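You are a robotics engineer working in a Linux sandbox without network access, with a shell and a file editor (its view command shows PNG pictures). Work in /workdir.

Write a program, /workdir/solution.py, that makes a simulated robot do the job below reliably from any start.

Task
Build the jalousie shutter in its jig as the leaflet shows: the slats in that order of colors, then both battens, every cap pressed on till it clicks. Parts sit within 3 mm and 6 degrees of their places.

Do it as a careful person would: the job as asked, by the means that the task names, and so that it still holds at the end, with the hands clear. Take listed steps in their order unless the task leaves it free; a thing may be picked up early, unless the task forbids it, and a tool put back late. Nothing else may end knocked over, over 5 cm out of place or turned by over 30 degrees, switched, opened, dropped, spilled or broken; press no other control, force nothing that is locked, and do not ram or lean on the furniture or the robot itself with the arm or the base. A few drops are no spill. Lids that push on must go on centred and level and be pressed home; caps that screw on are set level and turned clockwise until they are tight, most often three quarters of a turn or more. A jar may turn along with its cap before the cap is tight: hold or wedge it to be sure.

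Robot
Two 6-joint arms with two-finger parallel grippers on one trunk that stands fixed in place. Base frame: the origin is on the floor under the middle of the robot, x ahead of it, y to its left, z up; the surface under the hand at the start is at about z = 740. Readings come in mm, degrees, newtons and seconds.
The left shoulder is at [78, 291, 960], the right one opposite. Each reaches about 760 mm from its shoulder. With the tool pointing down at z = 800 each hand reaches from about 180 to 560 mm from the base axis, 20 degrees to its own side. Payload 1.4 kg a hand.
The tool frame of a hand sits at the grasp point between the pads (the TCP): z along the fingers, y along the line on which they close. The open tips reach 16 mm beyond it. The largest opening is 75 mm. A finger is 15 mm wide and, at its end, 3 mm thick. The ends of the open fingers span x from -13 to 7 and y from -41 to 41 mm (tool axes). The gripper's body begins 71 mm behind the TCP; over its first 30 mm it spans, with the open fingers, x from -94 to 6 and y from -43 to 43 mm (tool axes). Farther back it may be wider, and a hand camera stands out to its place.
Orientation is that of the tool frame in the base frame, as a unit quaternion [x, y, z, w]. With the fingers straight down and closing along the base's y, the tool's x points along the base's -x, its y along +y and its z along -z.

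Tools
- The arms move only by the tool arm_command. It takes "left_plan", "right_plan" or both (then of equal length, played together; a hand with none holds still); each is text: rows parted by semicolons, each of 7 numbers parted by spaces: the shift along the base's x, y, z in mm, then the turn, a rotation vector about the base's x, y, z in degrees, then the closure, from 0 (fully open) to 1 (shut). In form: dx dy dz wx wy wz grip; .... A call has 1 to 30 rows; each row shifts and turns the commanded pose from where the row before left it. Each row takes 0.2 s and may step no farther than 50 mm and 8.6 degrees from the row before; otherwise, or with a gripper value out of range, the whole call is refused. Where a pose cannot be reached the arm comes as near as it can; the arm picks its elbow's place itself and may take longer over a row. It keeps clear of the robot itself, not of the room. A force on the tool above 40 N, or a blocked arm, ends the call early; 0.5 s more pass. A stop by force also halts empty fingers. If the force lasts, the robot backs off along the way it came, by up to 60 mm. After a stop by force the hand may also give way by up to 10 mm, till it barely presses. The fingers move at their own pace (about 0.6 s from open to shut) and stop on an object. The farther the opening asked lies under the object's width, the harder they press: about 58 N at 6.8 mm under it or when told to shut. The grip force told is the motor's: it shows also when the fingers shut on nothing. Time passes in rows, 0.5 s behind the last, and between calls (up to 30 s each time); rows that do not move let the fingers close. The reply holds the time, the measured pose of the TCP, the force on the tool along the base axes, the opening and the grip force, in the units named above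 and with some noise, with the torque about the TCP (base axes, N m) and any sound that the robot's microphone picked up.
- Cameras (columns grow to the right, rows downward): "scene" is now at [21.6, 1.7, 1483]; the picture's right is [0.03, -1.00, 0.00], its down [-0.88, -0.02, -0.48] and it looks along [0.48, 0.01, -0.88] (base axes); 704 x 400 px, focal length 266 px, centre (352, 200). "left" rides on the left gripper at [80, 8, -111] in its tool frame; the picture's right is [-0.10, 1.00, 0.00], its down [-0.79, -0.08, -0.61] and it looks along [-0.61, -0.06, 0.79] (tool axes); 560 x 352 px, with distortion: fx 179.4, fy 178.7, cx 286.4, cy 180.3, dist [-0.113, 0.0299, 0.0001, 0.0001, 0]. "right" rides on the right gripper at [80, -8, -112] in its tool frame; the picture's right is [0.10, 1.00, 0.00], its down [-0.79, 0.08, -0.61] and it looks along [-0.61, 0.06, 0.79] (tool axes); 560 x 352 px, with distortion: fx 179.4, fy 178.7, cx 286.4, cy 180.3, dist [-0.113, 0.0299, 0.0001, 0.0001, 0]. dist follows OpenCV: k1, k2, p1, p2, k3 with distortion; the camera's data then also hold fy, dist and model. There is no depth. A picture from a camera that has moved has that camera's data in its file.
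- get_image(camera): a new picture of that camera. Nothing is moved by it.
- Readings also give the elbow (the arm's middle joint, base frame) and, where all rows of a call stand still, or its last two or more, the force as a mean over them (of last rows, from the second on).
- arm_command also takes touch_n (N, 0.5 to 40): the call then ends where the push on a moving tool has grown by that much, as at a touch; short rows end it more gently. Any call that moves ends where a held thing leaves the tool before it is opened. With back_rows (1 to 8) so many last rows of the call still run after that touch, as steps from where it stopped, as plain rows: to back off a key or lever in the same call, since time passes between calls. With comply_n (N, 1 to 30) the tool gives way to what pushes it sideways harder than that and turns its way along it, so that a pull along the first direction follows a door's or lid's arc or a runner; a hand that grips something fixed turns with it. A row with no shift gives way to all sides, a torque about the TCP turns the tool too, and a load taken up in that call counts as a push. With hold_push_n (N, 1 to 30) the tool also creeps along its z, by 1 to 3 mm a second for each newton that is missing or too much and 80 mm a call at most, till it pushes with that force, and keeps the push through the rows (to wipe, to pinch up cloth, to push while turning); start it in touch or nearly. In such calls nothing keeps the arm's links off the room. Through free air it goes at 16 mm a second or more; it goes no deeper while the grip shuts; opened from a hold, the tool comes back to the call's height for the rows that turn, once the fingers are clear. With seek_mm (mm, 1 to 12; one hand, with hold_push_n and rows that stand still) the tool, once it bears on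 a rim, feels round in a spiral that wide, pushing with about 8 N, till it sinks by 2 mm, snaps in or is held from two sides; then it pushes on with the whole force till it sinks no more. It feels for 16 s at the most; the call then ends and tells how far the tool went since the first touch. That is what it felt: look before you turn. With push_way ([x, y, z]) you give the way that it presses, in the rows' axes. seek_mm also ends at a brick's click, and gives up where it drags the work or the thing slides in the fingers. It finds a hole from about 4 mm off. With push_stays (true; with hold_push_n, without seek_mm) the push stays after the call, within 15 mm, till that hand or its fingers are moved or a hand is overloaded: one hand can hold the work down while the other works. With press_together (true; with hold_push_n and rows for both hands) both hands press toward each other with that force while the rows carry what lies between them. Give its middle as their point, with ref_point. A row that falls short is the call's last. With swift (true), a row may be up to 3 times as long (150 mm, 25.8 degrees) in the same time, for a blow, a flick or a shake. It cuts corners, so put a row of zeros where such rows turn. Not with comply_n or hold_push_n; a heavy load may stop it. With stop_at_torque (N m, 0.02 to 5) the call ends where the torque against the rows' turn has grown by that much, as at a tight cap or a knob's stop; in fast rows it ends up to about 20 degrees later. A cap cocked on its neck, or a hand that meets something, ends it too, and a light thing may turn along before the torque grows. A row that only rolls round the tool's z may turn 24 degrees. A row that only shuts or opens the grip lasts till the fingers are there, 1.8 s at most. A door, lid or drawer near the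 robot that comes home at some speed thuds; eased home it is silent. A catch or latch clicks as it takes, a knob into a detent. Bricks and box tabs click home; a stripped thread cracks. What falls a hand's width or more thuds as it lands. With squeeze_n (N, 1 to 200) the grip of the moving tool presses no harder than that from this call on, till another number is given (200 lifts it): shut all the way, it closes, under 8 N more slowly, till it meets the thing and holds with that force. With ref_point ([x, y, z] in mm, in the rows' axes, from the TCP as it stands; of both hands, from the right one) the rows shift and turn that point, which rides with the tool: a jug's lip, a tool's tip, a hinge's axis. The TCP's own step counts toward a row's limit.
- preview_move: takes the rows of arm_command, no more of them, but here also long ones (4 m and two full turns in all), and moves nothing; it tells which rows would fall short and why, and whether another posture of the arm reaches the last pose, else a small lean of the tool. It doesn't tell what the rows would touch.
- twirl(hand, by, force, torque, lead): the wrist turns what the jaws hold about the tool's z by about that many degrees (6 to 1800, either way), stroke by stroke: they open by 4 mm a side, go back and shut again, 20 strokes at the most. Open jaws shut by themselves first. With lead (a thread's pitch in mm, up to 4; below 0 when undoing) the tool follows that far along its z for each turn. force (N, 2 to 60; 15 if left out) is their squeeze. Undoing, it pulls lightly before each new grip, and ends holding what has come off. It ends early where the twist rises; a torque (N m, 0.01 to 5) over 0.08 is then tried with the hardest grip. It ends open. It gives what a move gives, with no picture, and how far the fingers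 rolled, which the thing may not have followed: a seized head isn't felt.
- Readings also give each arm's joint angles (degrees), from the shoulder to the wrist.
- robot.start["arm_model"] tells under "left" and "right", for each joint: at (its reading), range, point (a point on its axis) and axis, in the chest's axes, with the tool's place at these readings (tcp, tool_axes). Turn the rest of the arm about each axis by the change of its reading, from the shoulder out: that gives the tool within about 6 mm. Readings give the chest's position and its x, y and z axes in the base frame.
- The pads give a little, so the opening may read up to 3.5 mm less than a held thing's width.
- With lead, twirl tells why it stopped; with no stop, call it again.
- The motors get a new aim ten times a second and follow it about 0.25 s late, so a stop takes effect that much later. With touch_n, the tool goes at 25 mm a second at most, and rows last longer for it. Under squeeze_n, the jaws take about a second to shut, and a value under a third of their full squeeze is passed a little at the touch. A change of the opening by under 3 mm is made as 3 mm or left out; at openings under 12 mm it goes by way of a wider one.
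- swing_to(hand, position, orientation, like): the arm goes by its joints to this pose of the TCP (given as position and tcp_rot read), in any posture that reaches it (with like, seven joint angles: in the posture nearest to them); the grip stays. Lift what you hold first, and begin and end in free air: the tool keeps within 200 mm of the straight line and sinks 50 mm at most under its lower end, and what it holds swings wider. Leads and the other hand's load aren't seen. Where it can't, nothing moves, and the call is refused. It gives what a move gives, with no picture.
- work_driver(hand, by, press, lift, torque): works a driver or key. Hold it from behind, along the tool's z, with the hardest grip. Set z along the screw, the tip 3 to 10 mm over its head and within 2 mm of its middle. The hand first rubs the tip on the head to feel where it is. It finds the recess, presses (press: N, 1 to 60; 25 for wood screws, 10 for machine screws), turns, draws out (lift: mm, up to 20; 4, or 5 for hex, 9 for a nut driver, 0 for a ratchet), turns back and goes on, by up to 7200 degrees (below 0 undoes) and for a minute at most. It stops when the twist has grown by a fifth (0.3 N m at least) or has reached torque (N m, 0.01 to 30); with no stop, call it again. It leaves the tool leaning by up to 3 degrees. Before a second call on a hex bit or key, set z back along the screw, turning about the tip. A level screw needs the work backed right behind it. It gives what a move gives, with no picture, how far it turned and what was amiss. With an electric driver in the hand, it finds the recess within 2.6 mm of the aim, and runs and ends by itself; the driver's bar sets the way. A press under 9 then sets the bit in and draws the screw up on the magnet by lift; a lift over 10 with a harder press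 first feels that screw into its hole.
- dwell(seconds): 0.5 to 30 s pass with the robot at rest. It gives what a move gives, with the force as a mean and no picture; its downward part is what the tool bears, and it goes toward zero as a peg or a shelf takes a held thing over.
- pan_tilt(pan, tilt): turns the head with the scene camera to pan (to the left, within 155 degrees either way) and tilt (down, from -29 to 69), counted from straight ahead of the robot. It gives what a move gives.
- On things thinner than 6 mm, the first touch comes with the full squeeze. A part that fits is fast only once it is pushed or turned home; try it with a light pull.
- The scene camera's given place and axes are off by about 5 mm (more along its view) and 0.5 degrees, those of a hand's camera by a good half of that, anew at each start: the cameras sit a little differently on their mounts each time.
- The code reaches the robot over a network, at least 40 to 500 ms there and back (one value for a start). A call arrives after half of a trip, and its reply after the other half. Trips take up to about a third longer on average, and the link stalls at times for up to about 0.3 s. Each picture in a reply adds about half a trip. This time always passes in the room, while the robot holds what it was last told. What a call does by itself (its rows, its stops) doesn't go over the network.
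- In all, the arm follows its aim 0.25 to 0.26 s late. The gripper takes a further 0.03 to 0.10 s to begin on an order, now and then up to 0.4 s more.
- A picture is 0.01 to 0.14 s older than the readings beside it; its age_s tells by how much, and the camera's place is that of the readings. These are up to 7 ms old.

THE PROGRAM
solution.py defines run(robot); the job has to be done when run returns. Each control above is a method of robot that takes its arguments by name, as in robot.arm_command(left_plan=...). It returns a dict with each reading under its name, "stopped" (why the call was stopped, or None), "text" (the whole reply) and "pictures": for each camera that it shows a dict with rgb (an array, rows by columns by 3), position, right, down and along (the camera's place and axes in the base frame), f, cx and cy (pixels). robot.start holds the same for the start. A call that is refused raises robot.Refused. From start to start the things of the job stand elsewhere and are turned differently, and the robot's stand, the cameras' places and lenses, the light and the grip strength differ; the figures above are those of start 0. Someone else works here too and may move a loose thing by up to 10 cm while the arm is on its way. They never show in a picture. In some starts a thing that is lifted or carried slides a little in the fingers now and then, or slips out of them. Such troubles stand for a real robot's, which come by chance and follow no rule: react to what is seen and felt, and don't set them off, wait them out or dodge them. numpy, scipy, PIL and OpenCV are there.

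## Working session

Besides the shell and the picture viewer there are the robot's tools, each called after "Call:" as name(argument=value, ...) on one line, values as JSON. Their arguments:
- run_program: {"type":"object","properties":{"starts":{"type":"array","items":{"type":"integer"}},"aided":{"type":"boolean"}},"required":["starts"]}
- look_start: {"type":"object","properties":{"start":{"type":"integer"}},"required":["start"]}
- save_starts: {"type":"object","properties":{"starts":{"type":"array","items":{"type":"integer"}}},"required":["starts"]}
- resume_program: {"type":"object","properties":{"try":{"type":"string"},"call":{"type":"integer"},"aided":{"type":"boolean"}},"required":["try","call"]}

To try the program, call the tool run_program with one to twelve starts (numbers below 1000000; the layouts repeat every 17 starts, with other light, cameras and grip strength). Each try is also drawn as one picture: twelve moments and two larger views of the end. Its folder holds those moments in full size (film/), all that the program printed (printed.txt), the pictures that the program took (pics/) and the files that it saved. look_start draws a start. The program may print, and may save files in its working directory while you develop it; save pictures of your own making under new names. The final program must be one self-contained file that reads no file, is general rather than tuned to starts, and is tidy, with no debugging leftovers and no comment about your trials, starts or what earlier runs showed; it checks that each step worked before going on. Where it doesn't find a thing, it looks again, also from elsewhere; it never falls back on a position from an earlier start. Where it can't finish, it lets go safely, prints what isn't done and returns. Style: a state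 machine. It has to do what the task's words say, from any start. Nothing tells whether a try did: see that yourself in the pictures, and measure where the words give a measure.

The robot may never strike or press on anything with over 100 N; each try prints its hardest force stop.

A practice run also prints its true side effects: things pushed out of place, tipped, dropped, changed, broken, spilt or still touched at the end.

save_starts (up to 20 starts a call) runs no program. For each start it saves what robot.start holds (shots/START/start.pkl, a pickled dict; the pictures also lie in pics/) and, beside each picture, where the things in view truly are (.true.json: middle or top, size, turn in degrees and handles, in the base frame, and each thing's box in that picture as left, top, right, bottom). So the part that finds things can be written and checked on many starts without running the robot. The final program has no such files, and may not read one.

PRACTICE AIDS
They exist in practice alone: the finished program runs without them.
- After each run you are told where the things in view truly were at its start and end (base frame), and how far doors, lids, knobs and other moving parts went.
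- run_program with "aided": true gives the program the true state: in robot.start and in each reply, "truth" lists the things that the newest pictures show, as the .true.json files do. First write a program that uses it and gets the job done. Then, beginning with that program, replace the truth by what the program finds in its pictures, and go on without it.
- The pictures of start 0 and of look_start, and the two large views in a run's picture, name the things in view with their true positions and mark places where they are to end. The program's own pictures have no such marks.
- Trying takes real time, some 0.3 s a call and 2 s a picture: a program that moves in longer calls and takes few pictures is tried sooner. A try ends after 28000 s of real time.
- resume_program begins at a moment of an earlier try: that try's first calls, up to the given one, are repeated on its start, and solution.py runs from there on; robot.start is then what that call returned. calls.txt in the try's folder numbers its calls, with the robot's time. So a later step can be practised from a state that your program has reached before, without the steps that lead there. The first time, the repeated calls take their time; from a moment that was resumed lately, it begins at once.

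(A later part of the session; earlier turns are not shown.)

View /workdir/tmp/z.png

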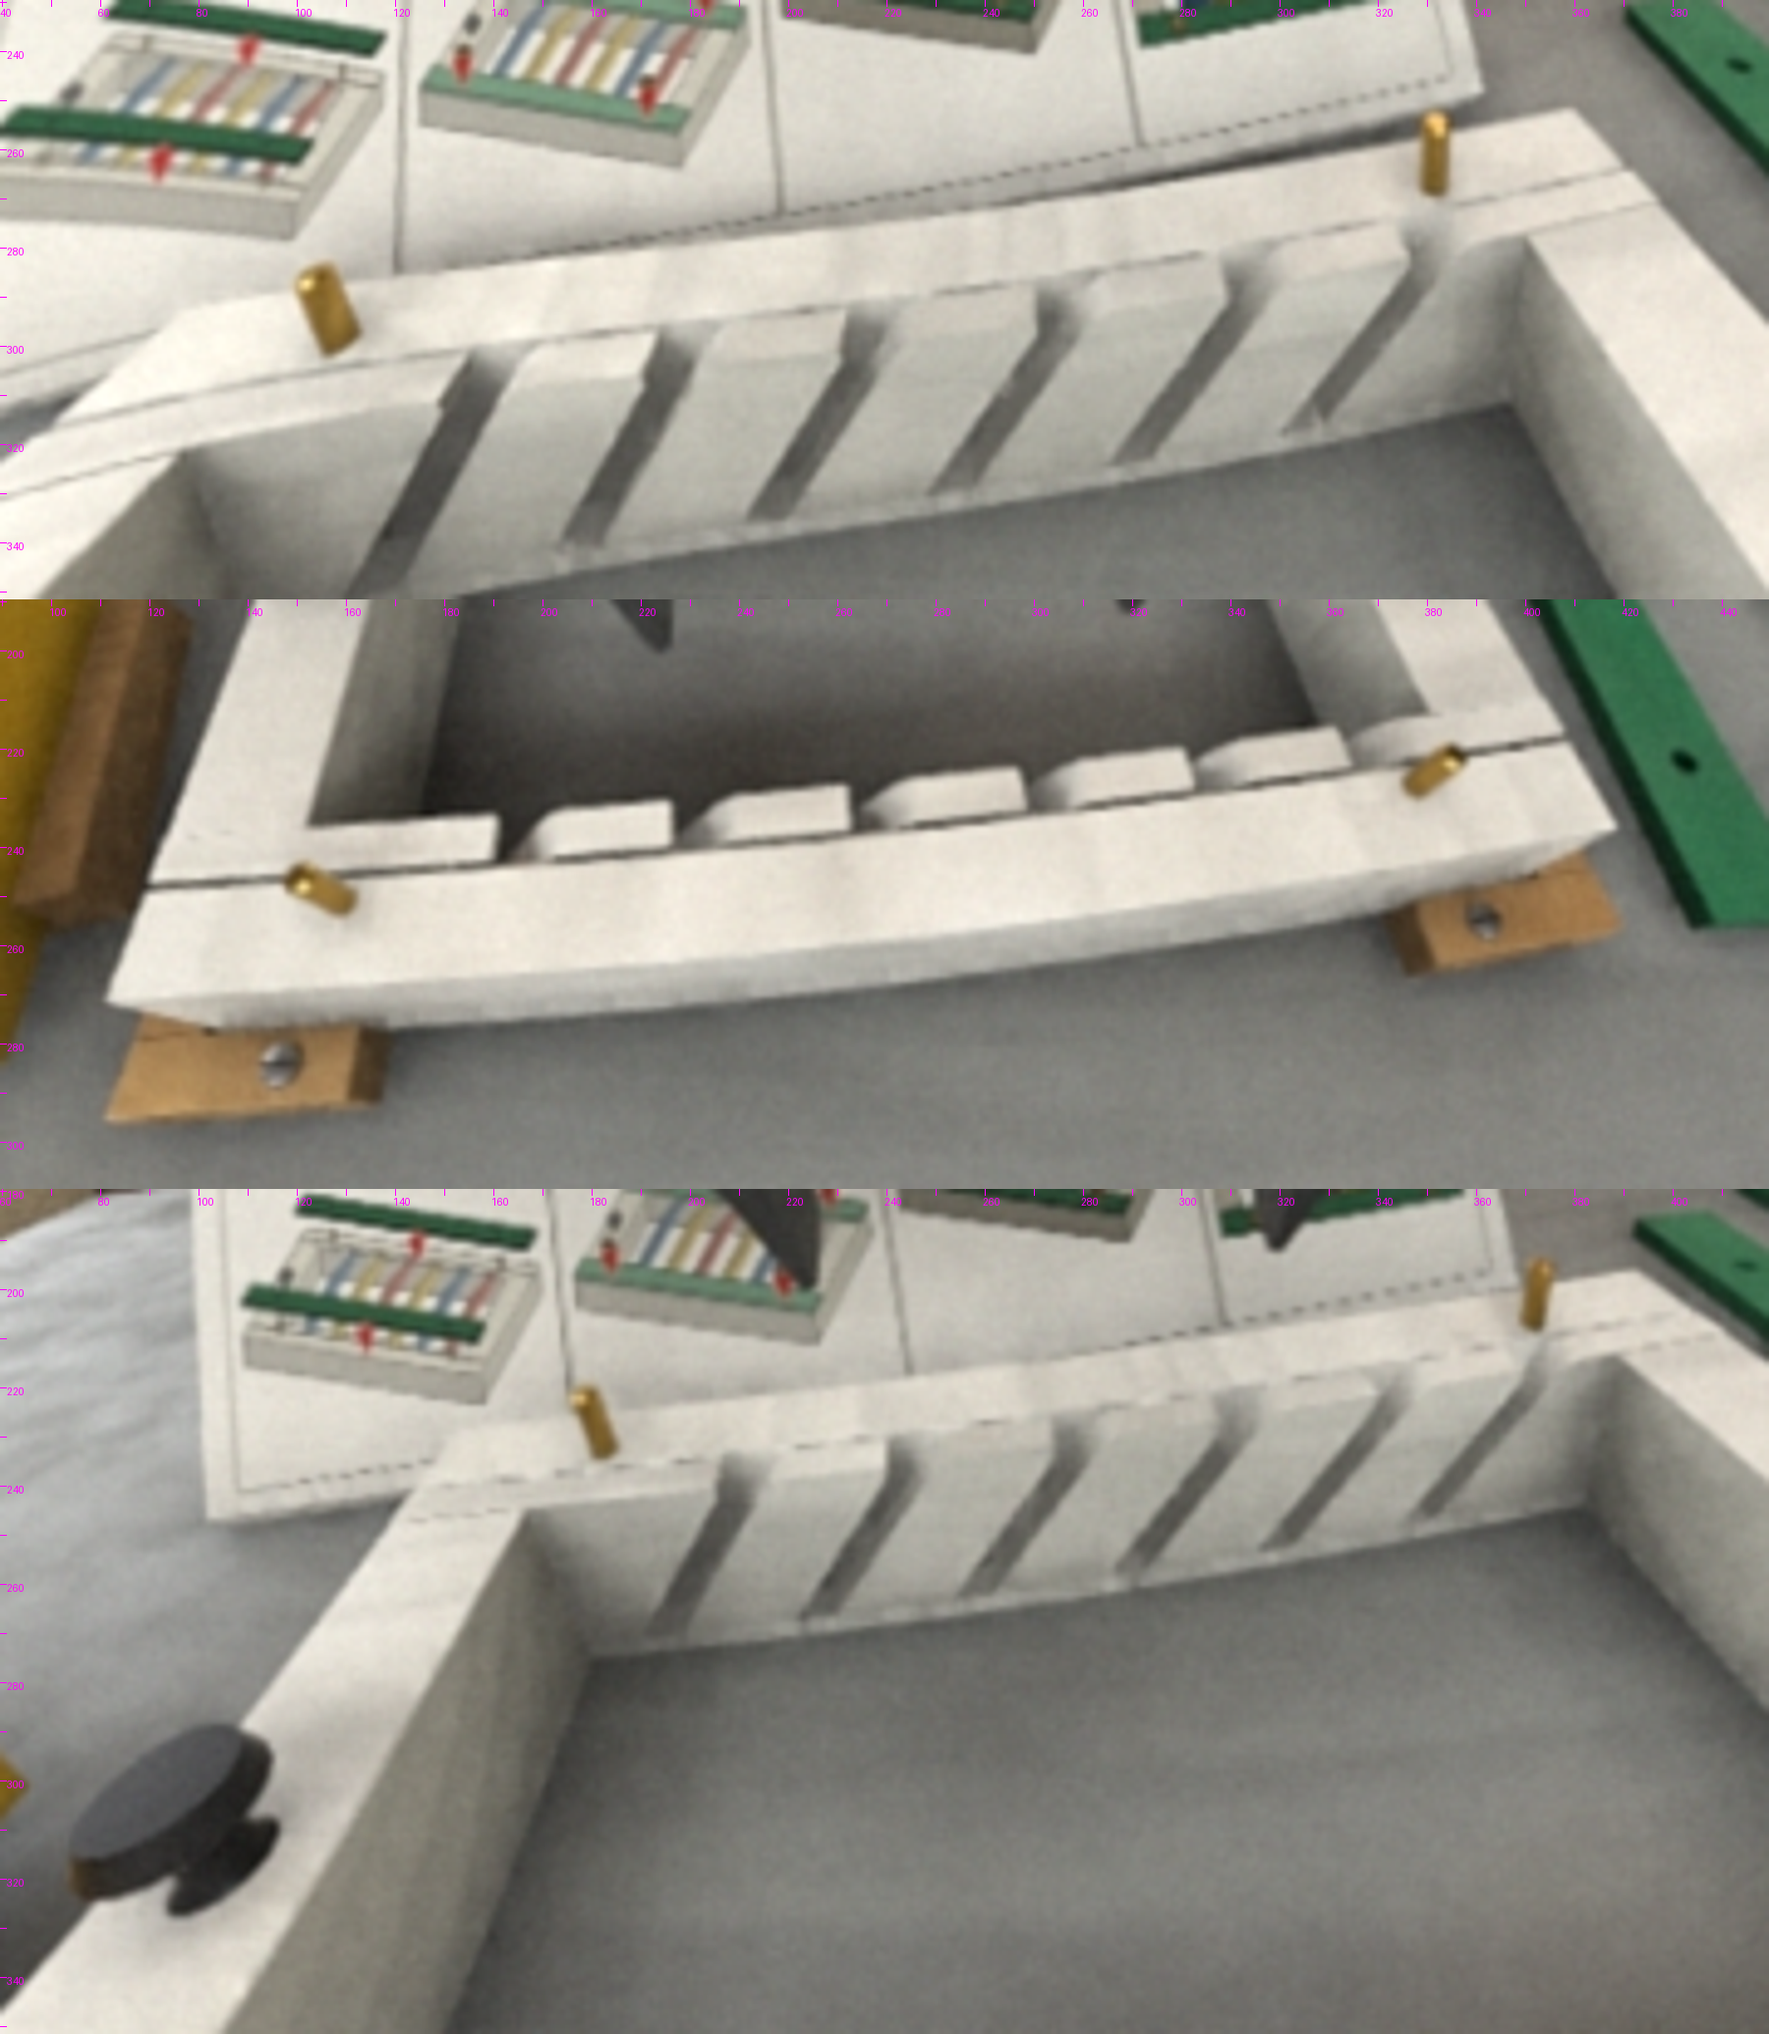

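```bash
cd /workdir; cat > src/base0.py <<'EOF'
import numpy as np, pickle, time, cv2
from scipy.spatial.transform import Rotation as Rot
def rv(w): return Rot.from_rotvec(w).as_matrix()
def lg(R): return Rot.from_matrix(R).as_rotvec()
def rx(a): return rv([np.radians(a),0,0])
def ry(a): return rv([0,np.radians(a),0])
def rz(a): return rv([0,0,np.radians(a)])
DOWN=np.diag([-1.,1,-1])
RCAN=np.array([[0,0,1.],[0,1,0],[-1,0,0]])
LIM=np.array([[-148,173],[-88,118],[20,175],[-86,86],[4,176],[-116,116.]])
def fk(h,q):
    s=1 if h=='right' else -1
    th=q[1]+q[2]-90+q[3]; a2=np.radians(q[1]); a3=np.radians(q[1]+q[2]-13.76); t=np.radians(th)
    r=20+264*np.sin(a2)+252.24*np.sin(a3)+74*np.cos(t); z=960+264*np.cos(a2)+252.24*np.cos(a3)-74*np.sin(t)
    Y=rz(s*q[0]); R=Y@ry(th)@rz(-s*(q[4]-90))@rx(s*q[5])@RCAN
    return np.array([60,-300*s,0])+Y@[r,0,z]+R@[44,0,166.3],R
def ik(h,p,R):
    s=1 if h=='right' else -1
    W=np.array(p)-R@[44,0,166.3]-[60,-300*s,0]
    yaw=np.degrees(np.arctan2(W[1],W[0])); M=rz(-yaw)@R@RCAN.T
    t=np.arctan2(-M[2,0],M[0,0]); b=np.degrees(np.arcsin(np.clip(M[1,0],-1,1))); g=np.degrees(np.arctan2(-M[1,2],M[1,1]))
    r=np.hypot(W[0],W[1])-74*np.cos(t)-20; z=W[2]+74*np.sin(t)-960; d=np.hypot(r,z)
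    e=np.arccos(np.clip((d*d-264**2-252.24**2)/(2*264*252.24),-1,1))
    q2=np.degrees(np.arctan2(r,z)-np.arctan2(252.24*np.sin(e),264+252.24*np.cos(e))); q3=np.degrees(e)+13.76
    q=np.array([s*yaw,q2,q3,np.degrees(t)-q2-q3+90,90-s*b,s*g])
    return q,d
def ok(h,p,R):
    q,d=ik(h,p,R); return bool((q>=LIM[:,0]).all() and (q<=LIM[:,1]).all())
class Dev:
    def __init__(s,robot):
        s.robot=robot; s.r=robot.start; s.log=[]
        s.cmd={h:s.pose(h) for h in('left','right')}; s.g={'left':0,'right':0}
    def pose(s,h): return np.array(s.r[h+'_position']),Rot.from_quat(s.r[h+'_tcp_rot']).as_matrix()
    def q(s,h): return np.array(s.r[h+'_joint angles'])[[0,1,3,4,5,6]]
    def call(s,name,tag='',**kw):
        r=getattr(s.robot,name)(**kw)
        if 'left_position' in r: s.r=r
        s.log.append(dict(name=name,tag=tag,kw=kw,r=r,state={k:v for k,v in s.r.items() if k!='pictures'},cmd=dict(s.cmd)))
        return r
    def play(s,h,poses,g=None,tag='',**kw):
        if g is not None: s.g[h]=g
        for i in range(0,len(poses),30):
            rows=[]; p0,R0=s.cmd[h]
            for p,R in poses[i:i+30]:
                rows.append(' '.join('%.4f'%v for v in [*(p-p0),*np.degrees(lg(R@R0.T)),s.g[h]])); p0,R0=p,R
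            s.cmd[h]=(p0,R0)
            r=s.call('arm_command',tag,**{h+'_plan':';'.join(rows)},**kw)
            ex=[l for l in r['text'].split('\n') if 'reach' in l or 'sound' in l]
            if r['stopped'] or ex: print('  !!',r['stopped'],ex)
        return r
    def joint(s,h,q1,g=None,tag='',n=1):
        q0,_=ik(h,*s.cmd[h])
        while True:
            P=[fk(h,q0+(q1-q0)*i/n) for i in range(n+1)]
            if all(np.linalg.norm(a[0]-b[0])<35 and np.linalg.norm(lg(a[1]@b[1].T))<np.radians(7.5) for a,b in zip(P,P[1:])): break
            n+=1
        return s.play(h,P[1:],g,tag)
    def go(s,h,p,R,g=None,tag=''):
        if not ok(h,p,R): print('unreachable',h,p,ik(h,p,R)); return None
        return s.joint(h,ik(h,p,R)[0],g,tag)
    def line(s,h,p,R,g=None,step=30,tag='',**kw):
        p0,R0=s.cmd[h]; p=np.array(p,float); w=lg(R@R0.T)
        n=int(max(1,np.ceil(np.linalg.norm(p-p0)/step),np.ceil(np.degrees(np.linalg.norm(w))/7)))
        return s.play(h,[(p0+(p-p0)*i/n,rv(w*i/n)@R0) for i in range(1,n+1)],g,tag,**kw)
    def pic(s,c,tag=''): return s.call('get_image',tag,camera=c)['pictures'][c]
    def save(s): pickle.dump(s.log,open('log.pkl','wb'))
def tool(yaw=0,lean=0,side=0): return rz(yaw)@rx(side)@ry(-lean)@DOWN
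EOF
cat > tmp/e2.py <<'EOF'
def run(robot):
    d=Dev(robot)
    d.go('right',[300,-450,950],tool())
    d.go('left',[300,450,950],tool())
    for pt in [(0,55),(15,50),(-15,50),(0,69),(0,40)]:
        d.call('pan_tilt',pan=pt[0],tilt=pt[1]); d.pic('scene')
    d.call('pan_tilt',pan=0,tilt=50)
    C=np.array([545,80,0.])
    def views(h,V):
        for p,yaw,lean,side,g in V:
            if d.go(h,C+p,tool(yaw,lean,side),g): d.pic(h,'view')
    views('left',[([-60,100,950],0,10,0,0),([-20,60,900],-10,15,0,0),([0,0,860],0,20,0,0),([30,0,840],0,25,0,0),([50,60,830],0,25,0,0),([60,110,830],0,20,0,0),
       ([60,0,830],0,30,0,0),([60,-60,830],-10,35,0,0),([50,50,810],0,40,0,0),([50,0,810],0,40,0,0),([0,50,830],0,20,0,1),([-40,100,830],0,0,0,1),([-50,50,830],0,0,0,1),
       ([-40,100,850],-40,0,0,1),([-40,40,850],-80,20,0,0),([-20,0,860],-80,35,0,0),([-40,60,900],-80,20,0,0),([0,90,860],20,25,30,0),([-20,60,830],0,40,30,0),([-30,60,900],0,25,0,0)])
    d.go('left',[500,120,850],tool(0,25),1); d.pic('left','h0')
    q0=ik('left',*d.cmd['left'])[0]; q=q0.copy()
    u=np.array([1,-1,1,-1,1,1.])
    for st in [.25]*10+[-.25]*20+[.25]*12+[-3,3,-3,3,-.5,-.5,-.5,-.5,.5,.5,.5,.5]:
        q=q+u*st*np.array([1,1,1,1.5,1.5,1.5]); d.joint('left',q,tag='hyst'); d.pic('left','hyst')
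    d.go('left',[400,300,950],tool(),0)
    for p,yaw,lean,g in [([470,395,900],11,10,0),([470,395,840],11,20,0),([480,375,820],11,20,.6),([480,375,820],11,35,.6),([460,395,830],11,0,.6),([460,395,850],-60,0,.6)]:
        if d.go('left',p,tool(yaw,lean),g): d.pic('left','holder')
    d.go('left',[300,450,950],tool())
    d.go('right',[400,-200,950],tool())
    views('right',[([-60,-100,950],20,20,0,0),([0,-80,880],20,30,0,0),([0,-80,830],0,25,30,0),([0,-30,830],0,30,30,0),([-30,20,830],0,35,30,0),([40,-100,830],30,35,0,0),([-60,-60,850],70,20,0,0),([-40,-20,860],80,35,0,0),([-80,-110,830],0,0,0,1)])
    for p,yaw,lean,g in [([520,-200,900],0,20,0),([560,-150,800],0,20,0),([560,-235,790],0,20,0),([500,-150,780],-6,10,0),([600,-235,785],0,35,0),([440,-284,790],0,0,0),([440,-284,775],0,20,0),([440,-284,780],0,35,0),([440,-284,900],0,0,0)]:
        if d.go('right',p,tool(yaw,lean),g): d.pic('right','batten')
    for g in [0,.25,.5,.6,.7,.8,.9,1]:
        d.line('right',*d.cmd['right'],g=g); d.pic('right','grip'); print(g,d.r['right_grip_width'],d.r['right_grip_force'])
    d.save()
EOF
cat src/base0.py tmp/e2.py > solution.py; python3 -c "
import sys; sys.path.insert(0,'src')
from base0 import *
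L=pickle.load(open('runs/004_start0/log.pkl','rb'))
e=[]
for h in ['left','right']:
    for n,kw,r in L:
        if h+'_plan' in kw and n=='arm_command':
            q=np.array(r[h+'_joint angles'])[[0,1,3,4,5,6]]
            p,R=fk(h,q); q2,_=ik(h,r[h+'_position'],Rot.from_quat(r[h+'_tcp_rot']).as_matrix())
            e.append([*(p-r[h+'_position']),*(q2-q)])
print(np.abs(e).max(0).round(2),np.mean(e,0).round(2))"
```

```text
[0.48 0.45 0.53 0.06 2.54 5.24 2.82 0.1  0.12] [ 0.05 -0.06 -0.05 -0.    0.17 -0.37  0.21  0.    0.01]
```

Call:
run_program(starts=[0], aided=true)

```text
start 0: the program ran to its end; ended at 191 s after 226 calls; force stops 0; side effects: none; picture: runs/005_start0/film.png
truly, at the start (base frame, mm): blue slat middle [510.0, 336.0, 771.0], turned -79.0 degrees; yellow slat middle [481.0, 493.0, 771.0], turned -79.0 degrees; red slat middle [503.0, 375.0, 771.0], turned -79.0 degrees; yellow slat middle [518.0, 297.0, 771.0], turned -79.0 degrees; blue slat middle [488.0, 454.0, 771.0], turned -79.0 degrees; red slat middle [495.0, 415.0, 771.0], turned -79.0 degrees; green batten middle [579.0, -150.0, 744.0], turned -6.0 degrees; green batten middle [600.0, -235.0, 744.0], turned 0.0 degrees; brass dome cap middle [488.0, -429.0, 747.0], turned -158.0 degrees; brass dome cap middle [440.0, -284.0, 747.0], turned 88.0 degrees; brass dome cap middle [265.0, -111.0, 747.0], turned -110.0 degrees; brass dome cap middle [533.0, -291.0, 747.0], turned -156.0 degrees; shutter frame middle [545.0, 80.0, 773.0], turned -90.0 degrees; slat holder middle [499.0, 395.0, 751.0], turned -79.0 degrees
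truly, at the end (base frame, mm): blue slat middle [510.0, 336.0, 771.0], turned -79.0 degrees; yellow slat middle [481.0, 493.0, 771.0], turned -79.0 degrees; red slat middle [503.0, 375.0, 771.0], turned -79.0 degrees; yellow slat middle [518.0, 297.0, 771.0], turned -79.0 degrees; blue slat middle [488.0, 454.0, 771.0], turned -79.0 degrees; red slat middle [495.0, 415.0, 771.0], turned -79.0 degrees; green batten middle [579.0, -150.0, 744.0], turned -6.0 degrees; green batten middle [600.0, -235.0, 744.0], turned 0.0 degrees; brass dome cap middle [488.0, -429.0, 747.0], turned -158.0 degrees; brass dome cap middle [440.0, -284.0, 747.0], turned 88.0 degrees; brass dome cap middle [265.0, -111.0, 747.0], turned -110.0 degrees; brass dome cap middle [533.0, -291.0, 747.0], turned -156.0 degrees; slat holder middle [499.0, 395.0, 751.0], turned -79.0 degrees; shutter frame middle [545.0, 80.0, 773.0], turned -90.0 degrees
unreachable left [545. 170. 860.] (array([ 24.3775163 ,  76.80102108,  13.76      ,  90.52382309,
       128.27689118,  37.9549208 ]), np.float64(528.2497483847126))
unreachable right [465. -30. 830.] (array([31.02002078, 75.50047394, 18.1670729 , 86.33245316, 90.        ,
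       31.02002078]), np.float64(515.8584619747212))
0 75.0 0.2
0.25 56.1 0.1
0.5 38.1 0.1
0.6 29.9 0.1
0.7 23.1 0.2
0.8 15.0 0.1
0.9 7.9 0.2
1 0.0 44.7
```

```bash
cd /workdir; python3 -c "
import sys; sys.path.insert(0,'src')
from base0 import *
np.set_printoptions(suppress=True,linewidth=200,precision=2)
L=pickle.load(open('runs/005_start0/log.pkl','rb'))
qp={}
for i,e in enumerate(L):
    if e['name']!='arm_command': continue
    h='left' if 'left_plan' in e['kw'] else 'right'
    qc,_=ik(h,*e['cmd'][h]); q=np.array(e['r'][h+'_joint angles'])[[0,1,3,4,5,6]]
    print(i,h[0],e['tag'],'dq',qc-qp.get(h,qc),'err',q-qc, e['r'][h+'_force'],e['r'][h+'_ft_torque']); qp[h]=qc
" | cut -c1-200
```

```text
0 r  dq [0. 0. 0. 0. 0. 0.] err [ 0.04 -0.15  0.03  0.62  0.5   0.34] [-5.2, 1.9, -2.3] [0.04, 0.03, -0.06]
1 l  dq [0. 0. 0. 0. 0. 0.] err [ 0.04 -0.25  0.13  0.32  0.5   1.44] [0.5, 0.9, 2.3] [-0.03, 0.04, 0.05]
13 l  dq [ 43.11  30.   -44.6    4.94   2.62  42.89] err [ 0.13 -0.55  0.73 -1.03 -0.52 -1.05] [-9.6, 1.9, -3.0] [0.02, -0.07, -0.05]
15 l  dq [  3.72   8.31  -2.9  -10.57  -0.3   -6.36] err [-0.1  -0.26  0.13  1.25 -0.12  0.9 ] [-11.3, 3.9, -1.6] [-0.01, 0.06, 0.08]
17 l  dq [ 6.11  8.31 -5.76 -5.97  6.03 15.07] err [-0.11 -0.16 -0.31  1.01 -1.04 -1.27] [-11.5, 5.0, -1.3] [0.02, 0.08, -0.11]
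19 l  dq [-0.69  3.49 -1.14 -7.12  1.72 -1.4 ] err [-0.02 -0.05 -0.47  1.43 -0.76  0.64] [-11.2, 4.6, 0.9] [-0.04, 0.1, 0.01]
21 l  dq [-6.82 -1.27  4.82 -4.51 -2.72 -6.33] err [-0.09  0.42 -0.39  1.34  0.66  1.07] [13.8, -3.9, -1.9] [0.01, 0.08, 0.09]
23 l  dq [ -5.86   7.61 -15.69  12.43  -3.35  -4.99] err [-0.14 -0.49  0.6  -2.09  0.81  0.65] [-12.8, 2.7, -0.2] [0.0, -0.09, 0.05]
25 l  dq [ 12.01  -2.33   6.74 -12.65   7.63   9.81] err [-0.05  0.84 -1.74  1.66 -0.52 -0.36] [9.2, -3.5, 0.2] [0.0, 0.1, -0.07]
27 l  dq [ 5.25  2.04 -2.11 -5.58 -0.86 -5.11] err [-0.1  -0.2  -0.03  1.34  0.24  0.85] [-12.1, 6.4, 0.6] [0.09, 0.07, 0.1]
29 l  dq [ -8.79 -18.25  41.91 -28.38   2.07  -0.  ] err [-0.01  0.14 -0.04  2.32 -0.43  0.35] [7.5, -3.0, -2.4] [-0.03, 0.07, -0.03]
31 l  dq [ 5.26  4.52 -8.76  5.31  3.22  4.3 ] err [-0.27 -0.58  0.92 -1.9  -1.05 -0.85] [-8.3, 3.9, 1.5] [0.02, -0.07, -0.1]
33 l  dq [-5.57 -1.39 -8.47 28.12 -9.36 -1.26] err [-0.11  0.21  0.59 -2.71  1.01  0.31] [0.4, -0.2, -4.2] [-0.02, -0.09, 0.07]
35 l  dq [ -6.12   9.31 -17.29  26.87  -6.69  -5.  ] err [-0.09 -0.9   1.28 -2.78  0.8   0.51] [-11.0, 1.8, 0.7] [-0.04, -0.08, 0.09]
37 l  dq [ 5.75  2.05 -3.95  1.9   0.    5.75] err [-0.14 -0.75  1.33 -1.49  0.1  -1.04] [-12.5, 4.6, 0.1] [0.08, -0.08, -0.05]
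39 l  dq [ -2.33  -3.32   1.85   1.48   0.   -42.33] err [ 0.19 -0.12  1.08 -1.06  0.2   0.99] [1.7, -1.7, -2.3] [0.03, -0.04, 0.07]
41 l  dq [  3.21 -13.79  24.53 -21.18 -17.15 -35.21] err [-0.02  0.47 -0.34  0.72  0.75  0.9 ] [7.8, -2.6, -0.7] [0.08, 0.1, 0.07]
43 l  dq [ -0.86   0.09   0.46  -9.16 -12.78   2.69] err [ 0.14  0.37 -0.3   0.88  0.93 -0.3 ] [10.3, -2.5, -1.1] [0.11, 0.0, -0.01]
45 l  dq [-1.44 -3.22 -6.49 19.03 12.37 -5.08] err [ 0.18  0.69 -0.7  -1.25 -1.14  0.98] [0.8, -0.5, -3.0] [-0.07, -0.04, 0.02]
47 l  dq [ 13.14   0.46  26.28 -44.87  58.93  69.79] err [-0.06  0.03 -0.19  0.72 -0.87 -0.82] [2.8, -1.6, 1.4] [0.01, 0.16, -0.07]
49 l  dq [-10.61  -7.82 -12.37  24.48 -32.8    9.44] err [ 0.05  0.45 -0.11 -1.57  1.83 -0.76] [0.1, 0.4, -4.1] [0.03, -0.08, 0.0]
51 l  dq [  3.08   1.46   9.26 -10.26   1.22   2.86] err [-0.02 -0.41 -0.17  1.79 -0.59 -0.62] [-0.6, 1.0, 3.2] [0.04, 0.11, -0.09]
53 l hyst dq [ 0.25 -0.25  0.25 -0.38  0.38  0.37] err [-0.07 -0.06 -0.42  0.87 -0.66 -0.59] [-7.8, 5.1, 0.2] [-0.01, 0.05, -0.05]
55 l hyst dq [ 0.25 -0.25  0.25 -0.38  0.38  0.38] err [-0.02  0.19 -0.47  0.84 -0.64 -0.37] [3.1, -0.4, 1.4] [-0.01, 0.11, -0.06]
57 l hyst dq [ 0.25 -0.25  0.25 -0.37  0.38  0.38] err [-0.17  0.44 -0.62  0.82 -0.71 -0.64] [1.7, 1.3, -0.8] [0.0, 0.09, -0.1]
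59 l hyst dq [ 0.25 -0.25  0.25 -0.38  0.38  0.37] err [ 0.08  0.39 -0.27  0.69 -0.49 -0.32] [8.4, -2.6, -0.6] [0.02, 0.12, -0.06]
61 l hyst dq [ 0.25 -0.25  0.25 -0.37  0.38  0.38] err [-0.07  0.64 -0.72  0.87 -0.66 -0.49] [-0.2, 1.0, -2.3] [0.0, 0.05, -0.08]
63 l hyst dq [ 0.25 -0.25  0.25 -0.37  0.37  0.38] err [-0.02  0.39 -0.17  0.64 -0.24 -0.37] [3.2, -2.3, -1.3] [0.03, 0.11, -0.02]
65 l hyst dq [ 0.25 -0.25  0.25 -0.38  0.38  0.37] err [-0.17  0.54 -0.52  0.92 -0.61 -0.54] [1.2, -0.1, -2.6] [-0.02, 0.09, -0.04]
67 l hyst dq [ 0.25 -0.25  0.25 -0.38  0.38  0.38] err [-0.02  0.59 -0.57  1.09 -0.49 -0.62] [5.6, -2.3, -1.9] [0.03, 0.11, -0.08]
69 l hyst dq [ 0.25 -0.25  0.25 -0.38  0.38  0.38] err [-0.07  0.54 -0.52  0.97 -0.56 -0.39] [2.4, -0.8, -2.2] [0.0, 0.11, -0.06]
71 l hyst dq [ 0.25 -0.25  0.25 -0.37  0.38  0.37] err [-0.02  0.79 -0.77  1.04 -0.44 -0.67] [4.9, -2.5, -2.6] [0.01, 0.08, -0.07]
73 l hyst dq [-0.25  0.25 -0.25  0.37 -0.38 -0.37] err [ 0.03  0.54 -0.42  0.57 -0.06 -0.29] [0.0, -0.4, -1.7] [0.07, 0.05, 0.0]
75 l hyst dq [-0.25  0.25 -0.25  0.38 -0.38 -0.38] err [ 0.08  0.29 -0.07  0.09  0.21  0.08] [-2.0, 0.4, -2.2] [0.08, 0.01, -0.03]
77 l hyst dq [-0.25  0.25 -0.25  0.38 -0.38 -0.38] err [ 0.13  0.04  0.08 -0.28  0.39  0.36] [-2.8, 1.8, -1.9] [0.0, -0.05, 0.07]
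79 l hyst dq [-0.25  0.25 -0.25  0.38 -0.38 -0.37] err [ 0.28 -0.21  0.23 -0.66  0.66  0.53] [-1.2, 0.2, 0.6] [0.02, -0.05, 0.06]
81 l hyst dq [-0.25  0.25 -0.25  0.37 -0.37 -0.38] err [ 0.23 -0.36  0.18 -0.73  0.74  0.81] [-1.8, 0.4, 1.4] [-0.02, -0.1, 0.07]
83 l hyst dq [-0.25  0.25 -0.25  0.37 -0.38 -0.38] err [ 0.08 -0.31  0.33 -0.81  0.31  0.58] [-7.5, 3.4, 0.2] [-0.03, -0.09, 0.09]
85 l hyst dq [-0.25  0.25 -0.25  0.38 -0.38 -0.37] err [ 0.23 -0.26  0.28 -0.68  0.59  0.66] [-8.0, 3.0, -0.1] [0.01, -0.09, 0.05]
87 l hyst dq [-0.25  0.25 -0.25  0.37 -0.38 -0.38] err [ 0.18 -0.21  0.13 -0.56  0.56  0.43] [-8.8, 2.8, 0.2] [-0.04, -0.07, 0.1]
89 l hyst dq [-0.25  0.25 -0.25  0.38 -0.38 -0.38] err [ 0.03 -0.26  0.18 -0.73  0.34  0.61] [-4.7, 2.1, 1.2] [-0.03, -0.07, 0.09]
91 l hyst dq [-0.25  0.25 -0.25  0.37 -0.38 -0.37] err [ 0.28 -0.41  0.43 -0.81  0.61  0.68] [-8.3, 2.1, 0.2] [-0.01, -0.13, 0.08]
93 l hyst dq [-0.25  0.25 -0.25  0.38 -0.38 -0.38] err [ 0.13 -0.16  0.18 -0.68  0.39  0.66] [-9.1, 3.0, -0.1] [-0.04, -0.08, 0.05]
95 l hyst dq [-0.25  0.25 -0.25  0.37 -0.38 -0.38] err [ 0.08 -0.41  0.33 -0.86  0.26  0.43] [-8.1, 3.4, -0.4] [0.0, -0.06, 0.04]
97 l hyst dq [-0.25  0.25 -0.25  0.37 -0.38 -0.38] err [ 0.23 -0.26  0.18 -0.73  0.54  0.51] [-9.1, 2.6, -0.5] [0.0, -0.09, 0.05]
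99 l hyst dq [-0.25  0.25 -0.25  0.38 -0.38 -0.37] err [-0.02 -0.31  0.23 -0.81  0.31  0.68] [-7.6, 3.1, 0.8] [0.01, -0.1, 0.07]
101 l hyst dq [-0.25  0.25 -0.25  0.38 -0.38 -0.38] err [ 0.13 -0.06 -0.32 -0.18  0.49  0.46] [-8.3, 3.5, -0.9] [0.0, -0.11, 0.11]
103 l hyst dq [-0.25  0.25 -0.25  0.37 -0.38 -0.37] err [ 0.18 -0.21 -0.07 -0.36  0.66  0.53] [-2.3, 0.3, 1.1] [-0.05, -0.07, 0.06]
105 l hyst dq [-0.25  0.25 -0.25  0.37 -0.38 -0.37] err [ 0.13 -0.16 -0.02 -0.53  0.54  0.51] [-9.0, 3.8, -0.2] [-0.02, -0.1, 0.07]
107 l hyst dq [-0.25  0.25 -0.25  0.38 -0.38 -0.38] err [ 0.18 -0.11 -0.17 -0.51  0.51  0.48] [-8.2, 2.7, 0.1] [-0.05, -0.07, 0.06]
109 l hyst dq [-0.25  0.25 -0.25  0.37 -0.38 -0.38] err [ 0.23 -0.06 -0.02 -0.58  0.59  0.66] [-8.4, 2.8, 0.4] [0.02, -0.1, 0.04]
111 l hyst dq [-0.25  0.25 -0.25  0.38 -0.38 -0.38] err [ 0.18 -0.21  0.13 -0.76  0.56  0.63] [-2.6, -0.5, 1.6] [-0.01, -0.09, 0.1]
113 l hyst dq [ 0.25 -0.25  0.25 -0.38  0.38  0.38] err [0.03 0.04 0.18 0.02 0.09 0.06] [4.5, -1.4, 0.7] [0.01, 0.01, -0.01]
115 l hyst dq [ 0.25 -0.25  0.25 -0.37  0.38  0.38] err [-0.12  0.19 -0.07  0.39 -0.29 -0.32] [-2.7, 2.1, -1.7] [0.02, 0.01, -0.04]
117 l hyst dq [ 0.25 -0.25  0.25 -0.38  0.38  0.38] err [-0.07  0.34 -0.22  0.67 -0.46 -0.49] [8.4, -2.7, -1.4] [-0.02, 0.15, -0.08]
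119 l hyst dq [ 0.25 -0.25  0.25 -0.37  0.38  0.37] err [ 0.08  0.29 -0.07  0.44 -0.44 -0.47] [8.8, -3.0, -1.3] [0.01, 0.05, -0.04]
121 l hyst dq [ 0.25 -0.25  0.25 -0.37  0.38  0.37] err [ 0.13  0.54 -0.32  0.72 -0.41 -0.24] [9.5, -2.9, -1.2] [0.0, 0.1, -0.08]
123 l hyst dq [ 0.25 -0.25  0.25 -0.38  0.38  0.38] err [ 0.08  0.59 -0.47  0.69 -0.39 -0.52] [9.3, -2.9, -1.4] [0.0, 0.1, -0.03]
125 l hyst dq [ 0.25 -0.25  0.25 -0.38  0.38  0.37] err [ 0.03  0.44 -0.32  0.77 -0.26 -0.39] [8.7, -3.5, -1.5] [0.0, 0.1, -0.05]
127 l hyst dq [ 0.25 -0.25  0.25 -0.37  0.38  0.38] err [-0.12  0.29 -0.27  0.84 -0.54 -0.47] [9.5, -3.9, -0.9] [0.0, 0.1, -0.05]
129 l hyst dq [ 0.25 -0.25  0.25 -0.37  0.38  0.38] err [-0.07  0.54 -0.52  0.92 -0.51 -0.64] [2.2, 0.6, -2.5] [0.0, 0.11, -0.06]
131 l hyst dq [ 0.25 -0.25  0.25 -0.38  0.38  0.38] err [-0.12  0.19  0.03  0.39 -0.69 -0.52] [1.7, -0.1, -1.8] [-0.02, 0.06, -0.05]
133 l hyst dq [ 0.25 -0.25  0.25 -0.37  0.38  0.37] err [-0.07  0.44 -0.42  0.77 -0.66 -0.49] [-1.0, 2.2, -2.5] [-0.05, 0.05, -0.1]
135 l hyst dq [ 0.25 -0.25  0.25 -0.38  0.38  0.38] err [ 0.08  0.49 -0.37  0.84 -0.24 -0.27] [9.3, -3.0, -1.6] [0.02, 0.09, -0.06]
137 l hyst dq [-3.   3.  -3.   4.5 -4.5 -4.5] err [ 0.08 -0.41  0.43 -0.96  0.66  0.83] [-8.1, 2.9, 1.0] [-0.01, -0.09, 0.09]
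139 l hyst dq [ 3.  -3.   3.  -4.5  4.5  4.5] err [-0.12  0.29 -0.27  1.24 -1.24 -0.97] [7.3, -3.4, 0.6] [0.02, 0.06, -0.07]
141 l hyst dq [-3.   3.  -3.   4.5 -4.5 -4.5] err [ 0.18 -0.51  0.63 -1.46  1.06  1.13] [-6.7, 2.0, 0.4] [-0.03, -0.05, 0.07]
143 l hyst dq [ 3.  -3.   3.  -4.5  4.5  4.5] err [-0.12  0.19 -0.07  1.04 -1.34 -0.97] [7.1, -3.4, -0.6] [0.04, 0.05, -0.03]
145 l hyst dq [-0.5   0.5  -0.5   0.75 -0.75 -0.75] err [ 0.08 -0.31  0.53 -0.51  0.01  0.38] [-1.5, -0.1, -0.5] [0.0, 0.0, 0.03]
147 l hyst dq [-0.5   0.5  -0.5   0.75 -0.75 -0.75] err [ 0.08 -0.41  0.33 -0.76  0.36  0.63] [-8.9, 3.1, -0.4] [0.0, -0.13, 0.06]
149 l hyst dq [-0.5   0.5  -0.5   0.75 -0.75 -0.75] err [ 0.18 -0.21  0.03 -0.51  0.61  0.78] [-8.8, 2.3, 0.2] [-0.03, -0.05, 0.08]
151 l hyst dq [-0.5   0.5  -0.5   0.75 -0.75 -0.75] err [ 0.18 -0.31  0.13 -0.66  0.56  0.73] [-8.2, 3.6, 1.0] [0.0, -0.04, 0.08]
153 l hyst dq [ 0.5  -0.5   0.5  -0.75  0.75  0.75] err [-0.12  0.29 -0.07  0.39 -0.39 -0.22] [8.5, -2.0, -0.3] [0.03, 0.08, -0.04]
155 l hyst dq [ 0.5  -0.5   0.5  -0.75  0.75  0.75] err [-0.12  0.49 -0.37  0.74 -0.64 -0.67] [8.6, -3.0, -1.2] [0.01, 0.09, -0.09]
157 l hyst dq [ 0.5  -0.5   0.5  -0.75  0.75  0.75] err [-0.12  0.49 -0.37  0.69 -0.59 -0.62] [10.2, -3.5, -0.4] [0.0, 0.07, -0.07]
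159 l hyst dq [ 0.5  -0.5   0.5  -0.75  0.75  0.75] err [-0.12  0.69 -0.77  1.14 -0.54 -0.67] [8.4, -3.9, -1.1] [0.03, 0.09, -0.07]
161 l  dq [-24.22 -11.73  -5.39  40.98 -10.54 -22.47] err [ 0.3   0.02  0.62 -1.64  0.8   1.2 ] [0.3, 0.0, -2.3] [0.05, -0.06, 0.07]
162 l  dq [-12.98  10.12  -4.96 -15.15  -0.34  -1.95] err [ 0.18 -0.6   0.99  0.51  0.44  0.45] [-7.7, -1.7, -2.2] [0.02, 0.09, 0.06]
164 l  dq [ -0.15  -5.21  23.34 -28.13  -0.38  -0.05] err [ 0.12  0.5  -0.26  2.04  0.23  0.4 ] [7.5, 1.9, -0.9] [0.04, 0.08, 0.05]
166 l  dq [ 3.03  3.09  0.11 -3.21  1.04  2.85] err [ 0.19 -0.39  0.63  0.05 -0.31 -0.25] [0.6, 0.4, 1.1] [-0.05, 0.08, -0.07]
168 l  dq [  0.11  -8.78  19.22 -25.44   0.27  -0.02] err [ 0.08  0.29 -0.09  2.39 -0.38 -0.13] [5.1, 1.6, -2.0] [-0.02, 0.03, -0.09]
170 l  dq [ -3.15  22.6  -45.41  57.8   -0.58  -2.96] err [ 0.03 -0.71  0.52 -1.51  0.2   0.43] [-8.8, -3.5, 1.1] [0.1, -0.07, 0.05]
172 l  dq [  5.45  -8.17   9.49  -1.32   0.   -65.55] err [ 0.08  0.77 -0.78  0.81  0.2   1.78] [8.7, 2.3, -0.4] [0.04, 0.07, 0.08]
174 l  dq [-20.16 -27.69  16.79  10.89   0.    39.84] err [ 0.04  0.25 -0.37 -0.28  0.3  -1.26] [4.8, 3.0, 1.2] [0.0, -0.08, 0.0]
175 r  dq [ 42.44  17.11 -23.11   6.     0.    42.44] err [-0.2  -0.56  0.44 -0.58 -0.4  -1.6 ] [-8.1, -2.4, -2.7] [0.02, -0.04, 0.05]
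176 r  dq [ 19.2   22.99 -38.59  -3.86   4.68  -1.6 ] err [-0.19 -1.15  1.83 -0.42 -0.58  0.51] [-7.6, -5.4, -1.9] [0.0, 0.14, -0.04]
178 r  dq [ -1.06   4.41  10.37 -24.7    1.65  -1.92] err [ 0.06 -0.66  0.56  1.38 -0.43  0.62] [3.1, 1.9, 2.5] [0.0, 0.12, 0.0]
180 r  dq [ -7.39  -4.93  26.4  -28.35 -19.54  25.42] err [-0.05  0.28 -0.13  1.43  0.92 -0.79] [11.0, 3.4, -1.7] [-0.15, 0.06, 0.01]
182 r  dq [ 5.9   2.21 -2.54 -4.41  6.85  5.35] err [-0.15 -0.24 -0.09  1.44 -1.34 -0.95] [-8.6, -4.7, 1.9] [-0.07, 0.09, 0.06]
184 r  dq [ 7.65 -1.56  4.74 -6.94  8.74  5.74] err [-0.3   0.53 -0.54  1.37 -1.28 -0.98] [8.5, 7.0, -2.6] [-0.03, 0.11, 0.13]
186 r  dq [-11.04   7.27 -20.89  23.4   -3.6  -49.34] err [ 0.14 -0.64  0.75 -1.73  0.83  2.25] [-11.9, -6.8, -0.2] [0.05, -0.11, -0.06]
188 r  dq [  8.18   0.11  -9.37  27.44  -9.79 -30.57] err [-0.04 -0.16  0.32 -1.67  0.71  1.63] [2.7, 1.6, 0.6] [-0.06, -0.12, -0.1]
190 r  dq [ -1.29  -0.47   1.87 -10.84 -13.02  -7.24] err [ 0.05  0.21 -0.54  1.57  1.64  1.07] [-2.4, -0.9, 0.0] [-0.11, 0.08, -0.12]
192 r  dq [-22.07 -20.82  24.8    2.71  28.34  51.51] err [-0.08  0.03  0.26 -0.84 -0.91 -1.54] [9.2, 3.2, 0.6] [0.16, -0.05, 0.08]
194 r  dq [  4.52  18.81 -10.26  -8.18   1.5    4.28] err [ 0.1  -0.58  0.32  1.23 -0.41 -0.52] [-9.7, -3.5, 0.9] [-0.01, 0.12, 0.04]
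196 r  dq [-9.56 -4.03 10.09 -6.72 -3.2  -9.04] err [0.06 0.05 0.23 0.96 1.09 1.11] [10.5, 1.3, -2.2] [-0.07, 0.05, -0.11]
198 r  dq [10.46  1.21 -0.71 10.2   1.46 16.59] err [-0.2  -0.46  0.44 -0.94 -0.57 -1.37] [-7.3, -2.4, 1.0] [0.05, -0.04, 0.08]
200 r  dq [-10.4   -3.34  10.71 -32.98   0.34 -17.45] err [ 0.1   0.38 -0.17  2.24 -0.11  1.48] [9.6, 2.0, -3.2] [0.1, 0.08, 0.0]
202 r  dq [-5.54 -6.25  5.72 35.28 -4.41 -4.16] err [ 0.44  0.33  0.01 -1.74  0.8   1.24] [7.2, 1.0, -2.0] [-0.08, -0.1, -0.07]
204 r  dq [  0.35 -13.16  27.45 -34.28   0.86   0.2 ] err [ 0.19  0.19  0.06  2.83 -0.06  0.84] [5.3, 0.7, -3.2] [0.0, 0.08, -0.04]
206 r  dq [  0.34  -7.16  16.86 -24.69   0.78  -0.02] err [ 0.24  0.25 -0.3   2.62 -0.04  0.76] [5.0, -0.1, -3.6] [0.07, 0.09, -0.02]
208 r  dq [ -0.7   12.33 -57.1   79.74  -1.64  -0.18] err [ 0.04 -0.38  1.   -4.02  0.5   0.54] [-6.3, -0.1, -0.7] [-0.06, -0.08, -0.07]
210 r  dq [0. 0. 0. 0. 0. 0.] err [ 0.04 -0.38  0.7  -0.82  0.4   0.44] [-8.8, 0.1, -1.7] [-0.1, -0.08, -0.11]
212 r  dq [0. 0. 0. 0. 0. 0.] err [ 0.04 -0.28  0.6  -0.72  0.4   0.44] [-9.4, 0.3, -1.8] [-0.11, -0.07, -0.07]
214 r  dq [0. 0. 0. 0. 0. 0.] err [ 0.04 -0.18  0.4  -0.52  0.3   0.44] [-9.7, 0.1, -1.7] [-0.06, -0.07, -0.06]
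216 r  dq [0. 0. 0. 0. 0. 0.] err [-0.06 -0.08  0.3  -0.52  0.3   0.44] [-10.5, 0.2, -1.2] [-0.06, -0.06, -0.06]
218 r  dq [0. 0. 0. 0. 0. 0.] err [ 0.14 -0.08  0.1  -0.42  0.4   0.44] [-0.2, -0.5, 1.3] [-0.03, 0.02, -0.06]
220 r  dq [0. 0. 0. 0. 0. 0.] err [ 0.04 -0.08  0.1  -0.42  0.3   0.34] [2.7, 0.6, 1.3] [-0.05, -0.06, -0.07]
222 r  dq [0. 0. 0. 0. 0. 0.] err [ 0.14 -0.08  0.1  -0.42  0.4   0.34] [1.6, -0.1, 2.2] [-0.03, -0.03, -0.02]
224 r  dq [0. 0. 0. 0. 0. 0.] err [-0.06 -0.18  0.8  -0.52  0.3   0.34] [7.9, 0.1, 1.2] [-0.08, 0.08, -0.05]
```

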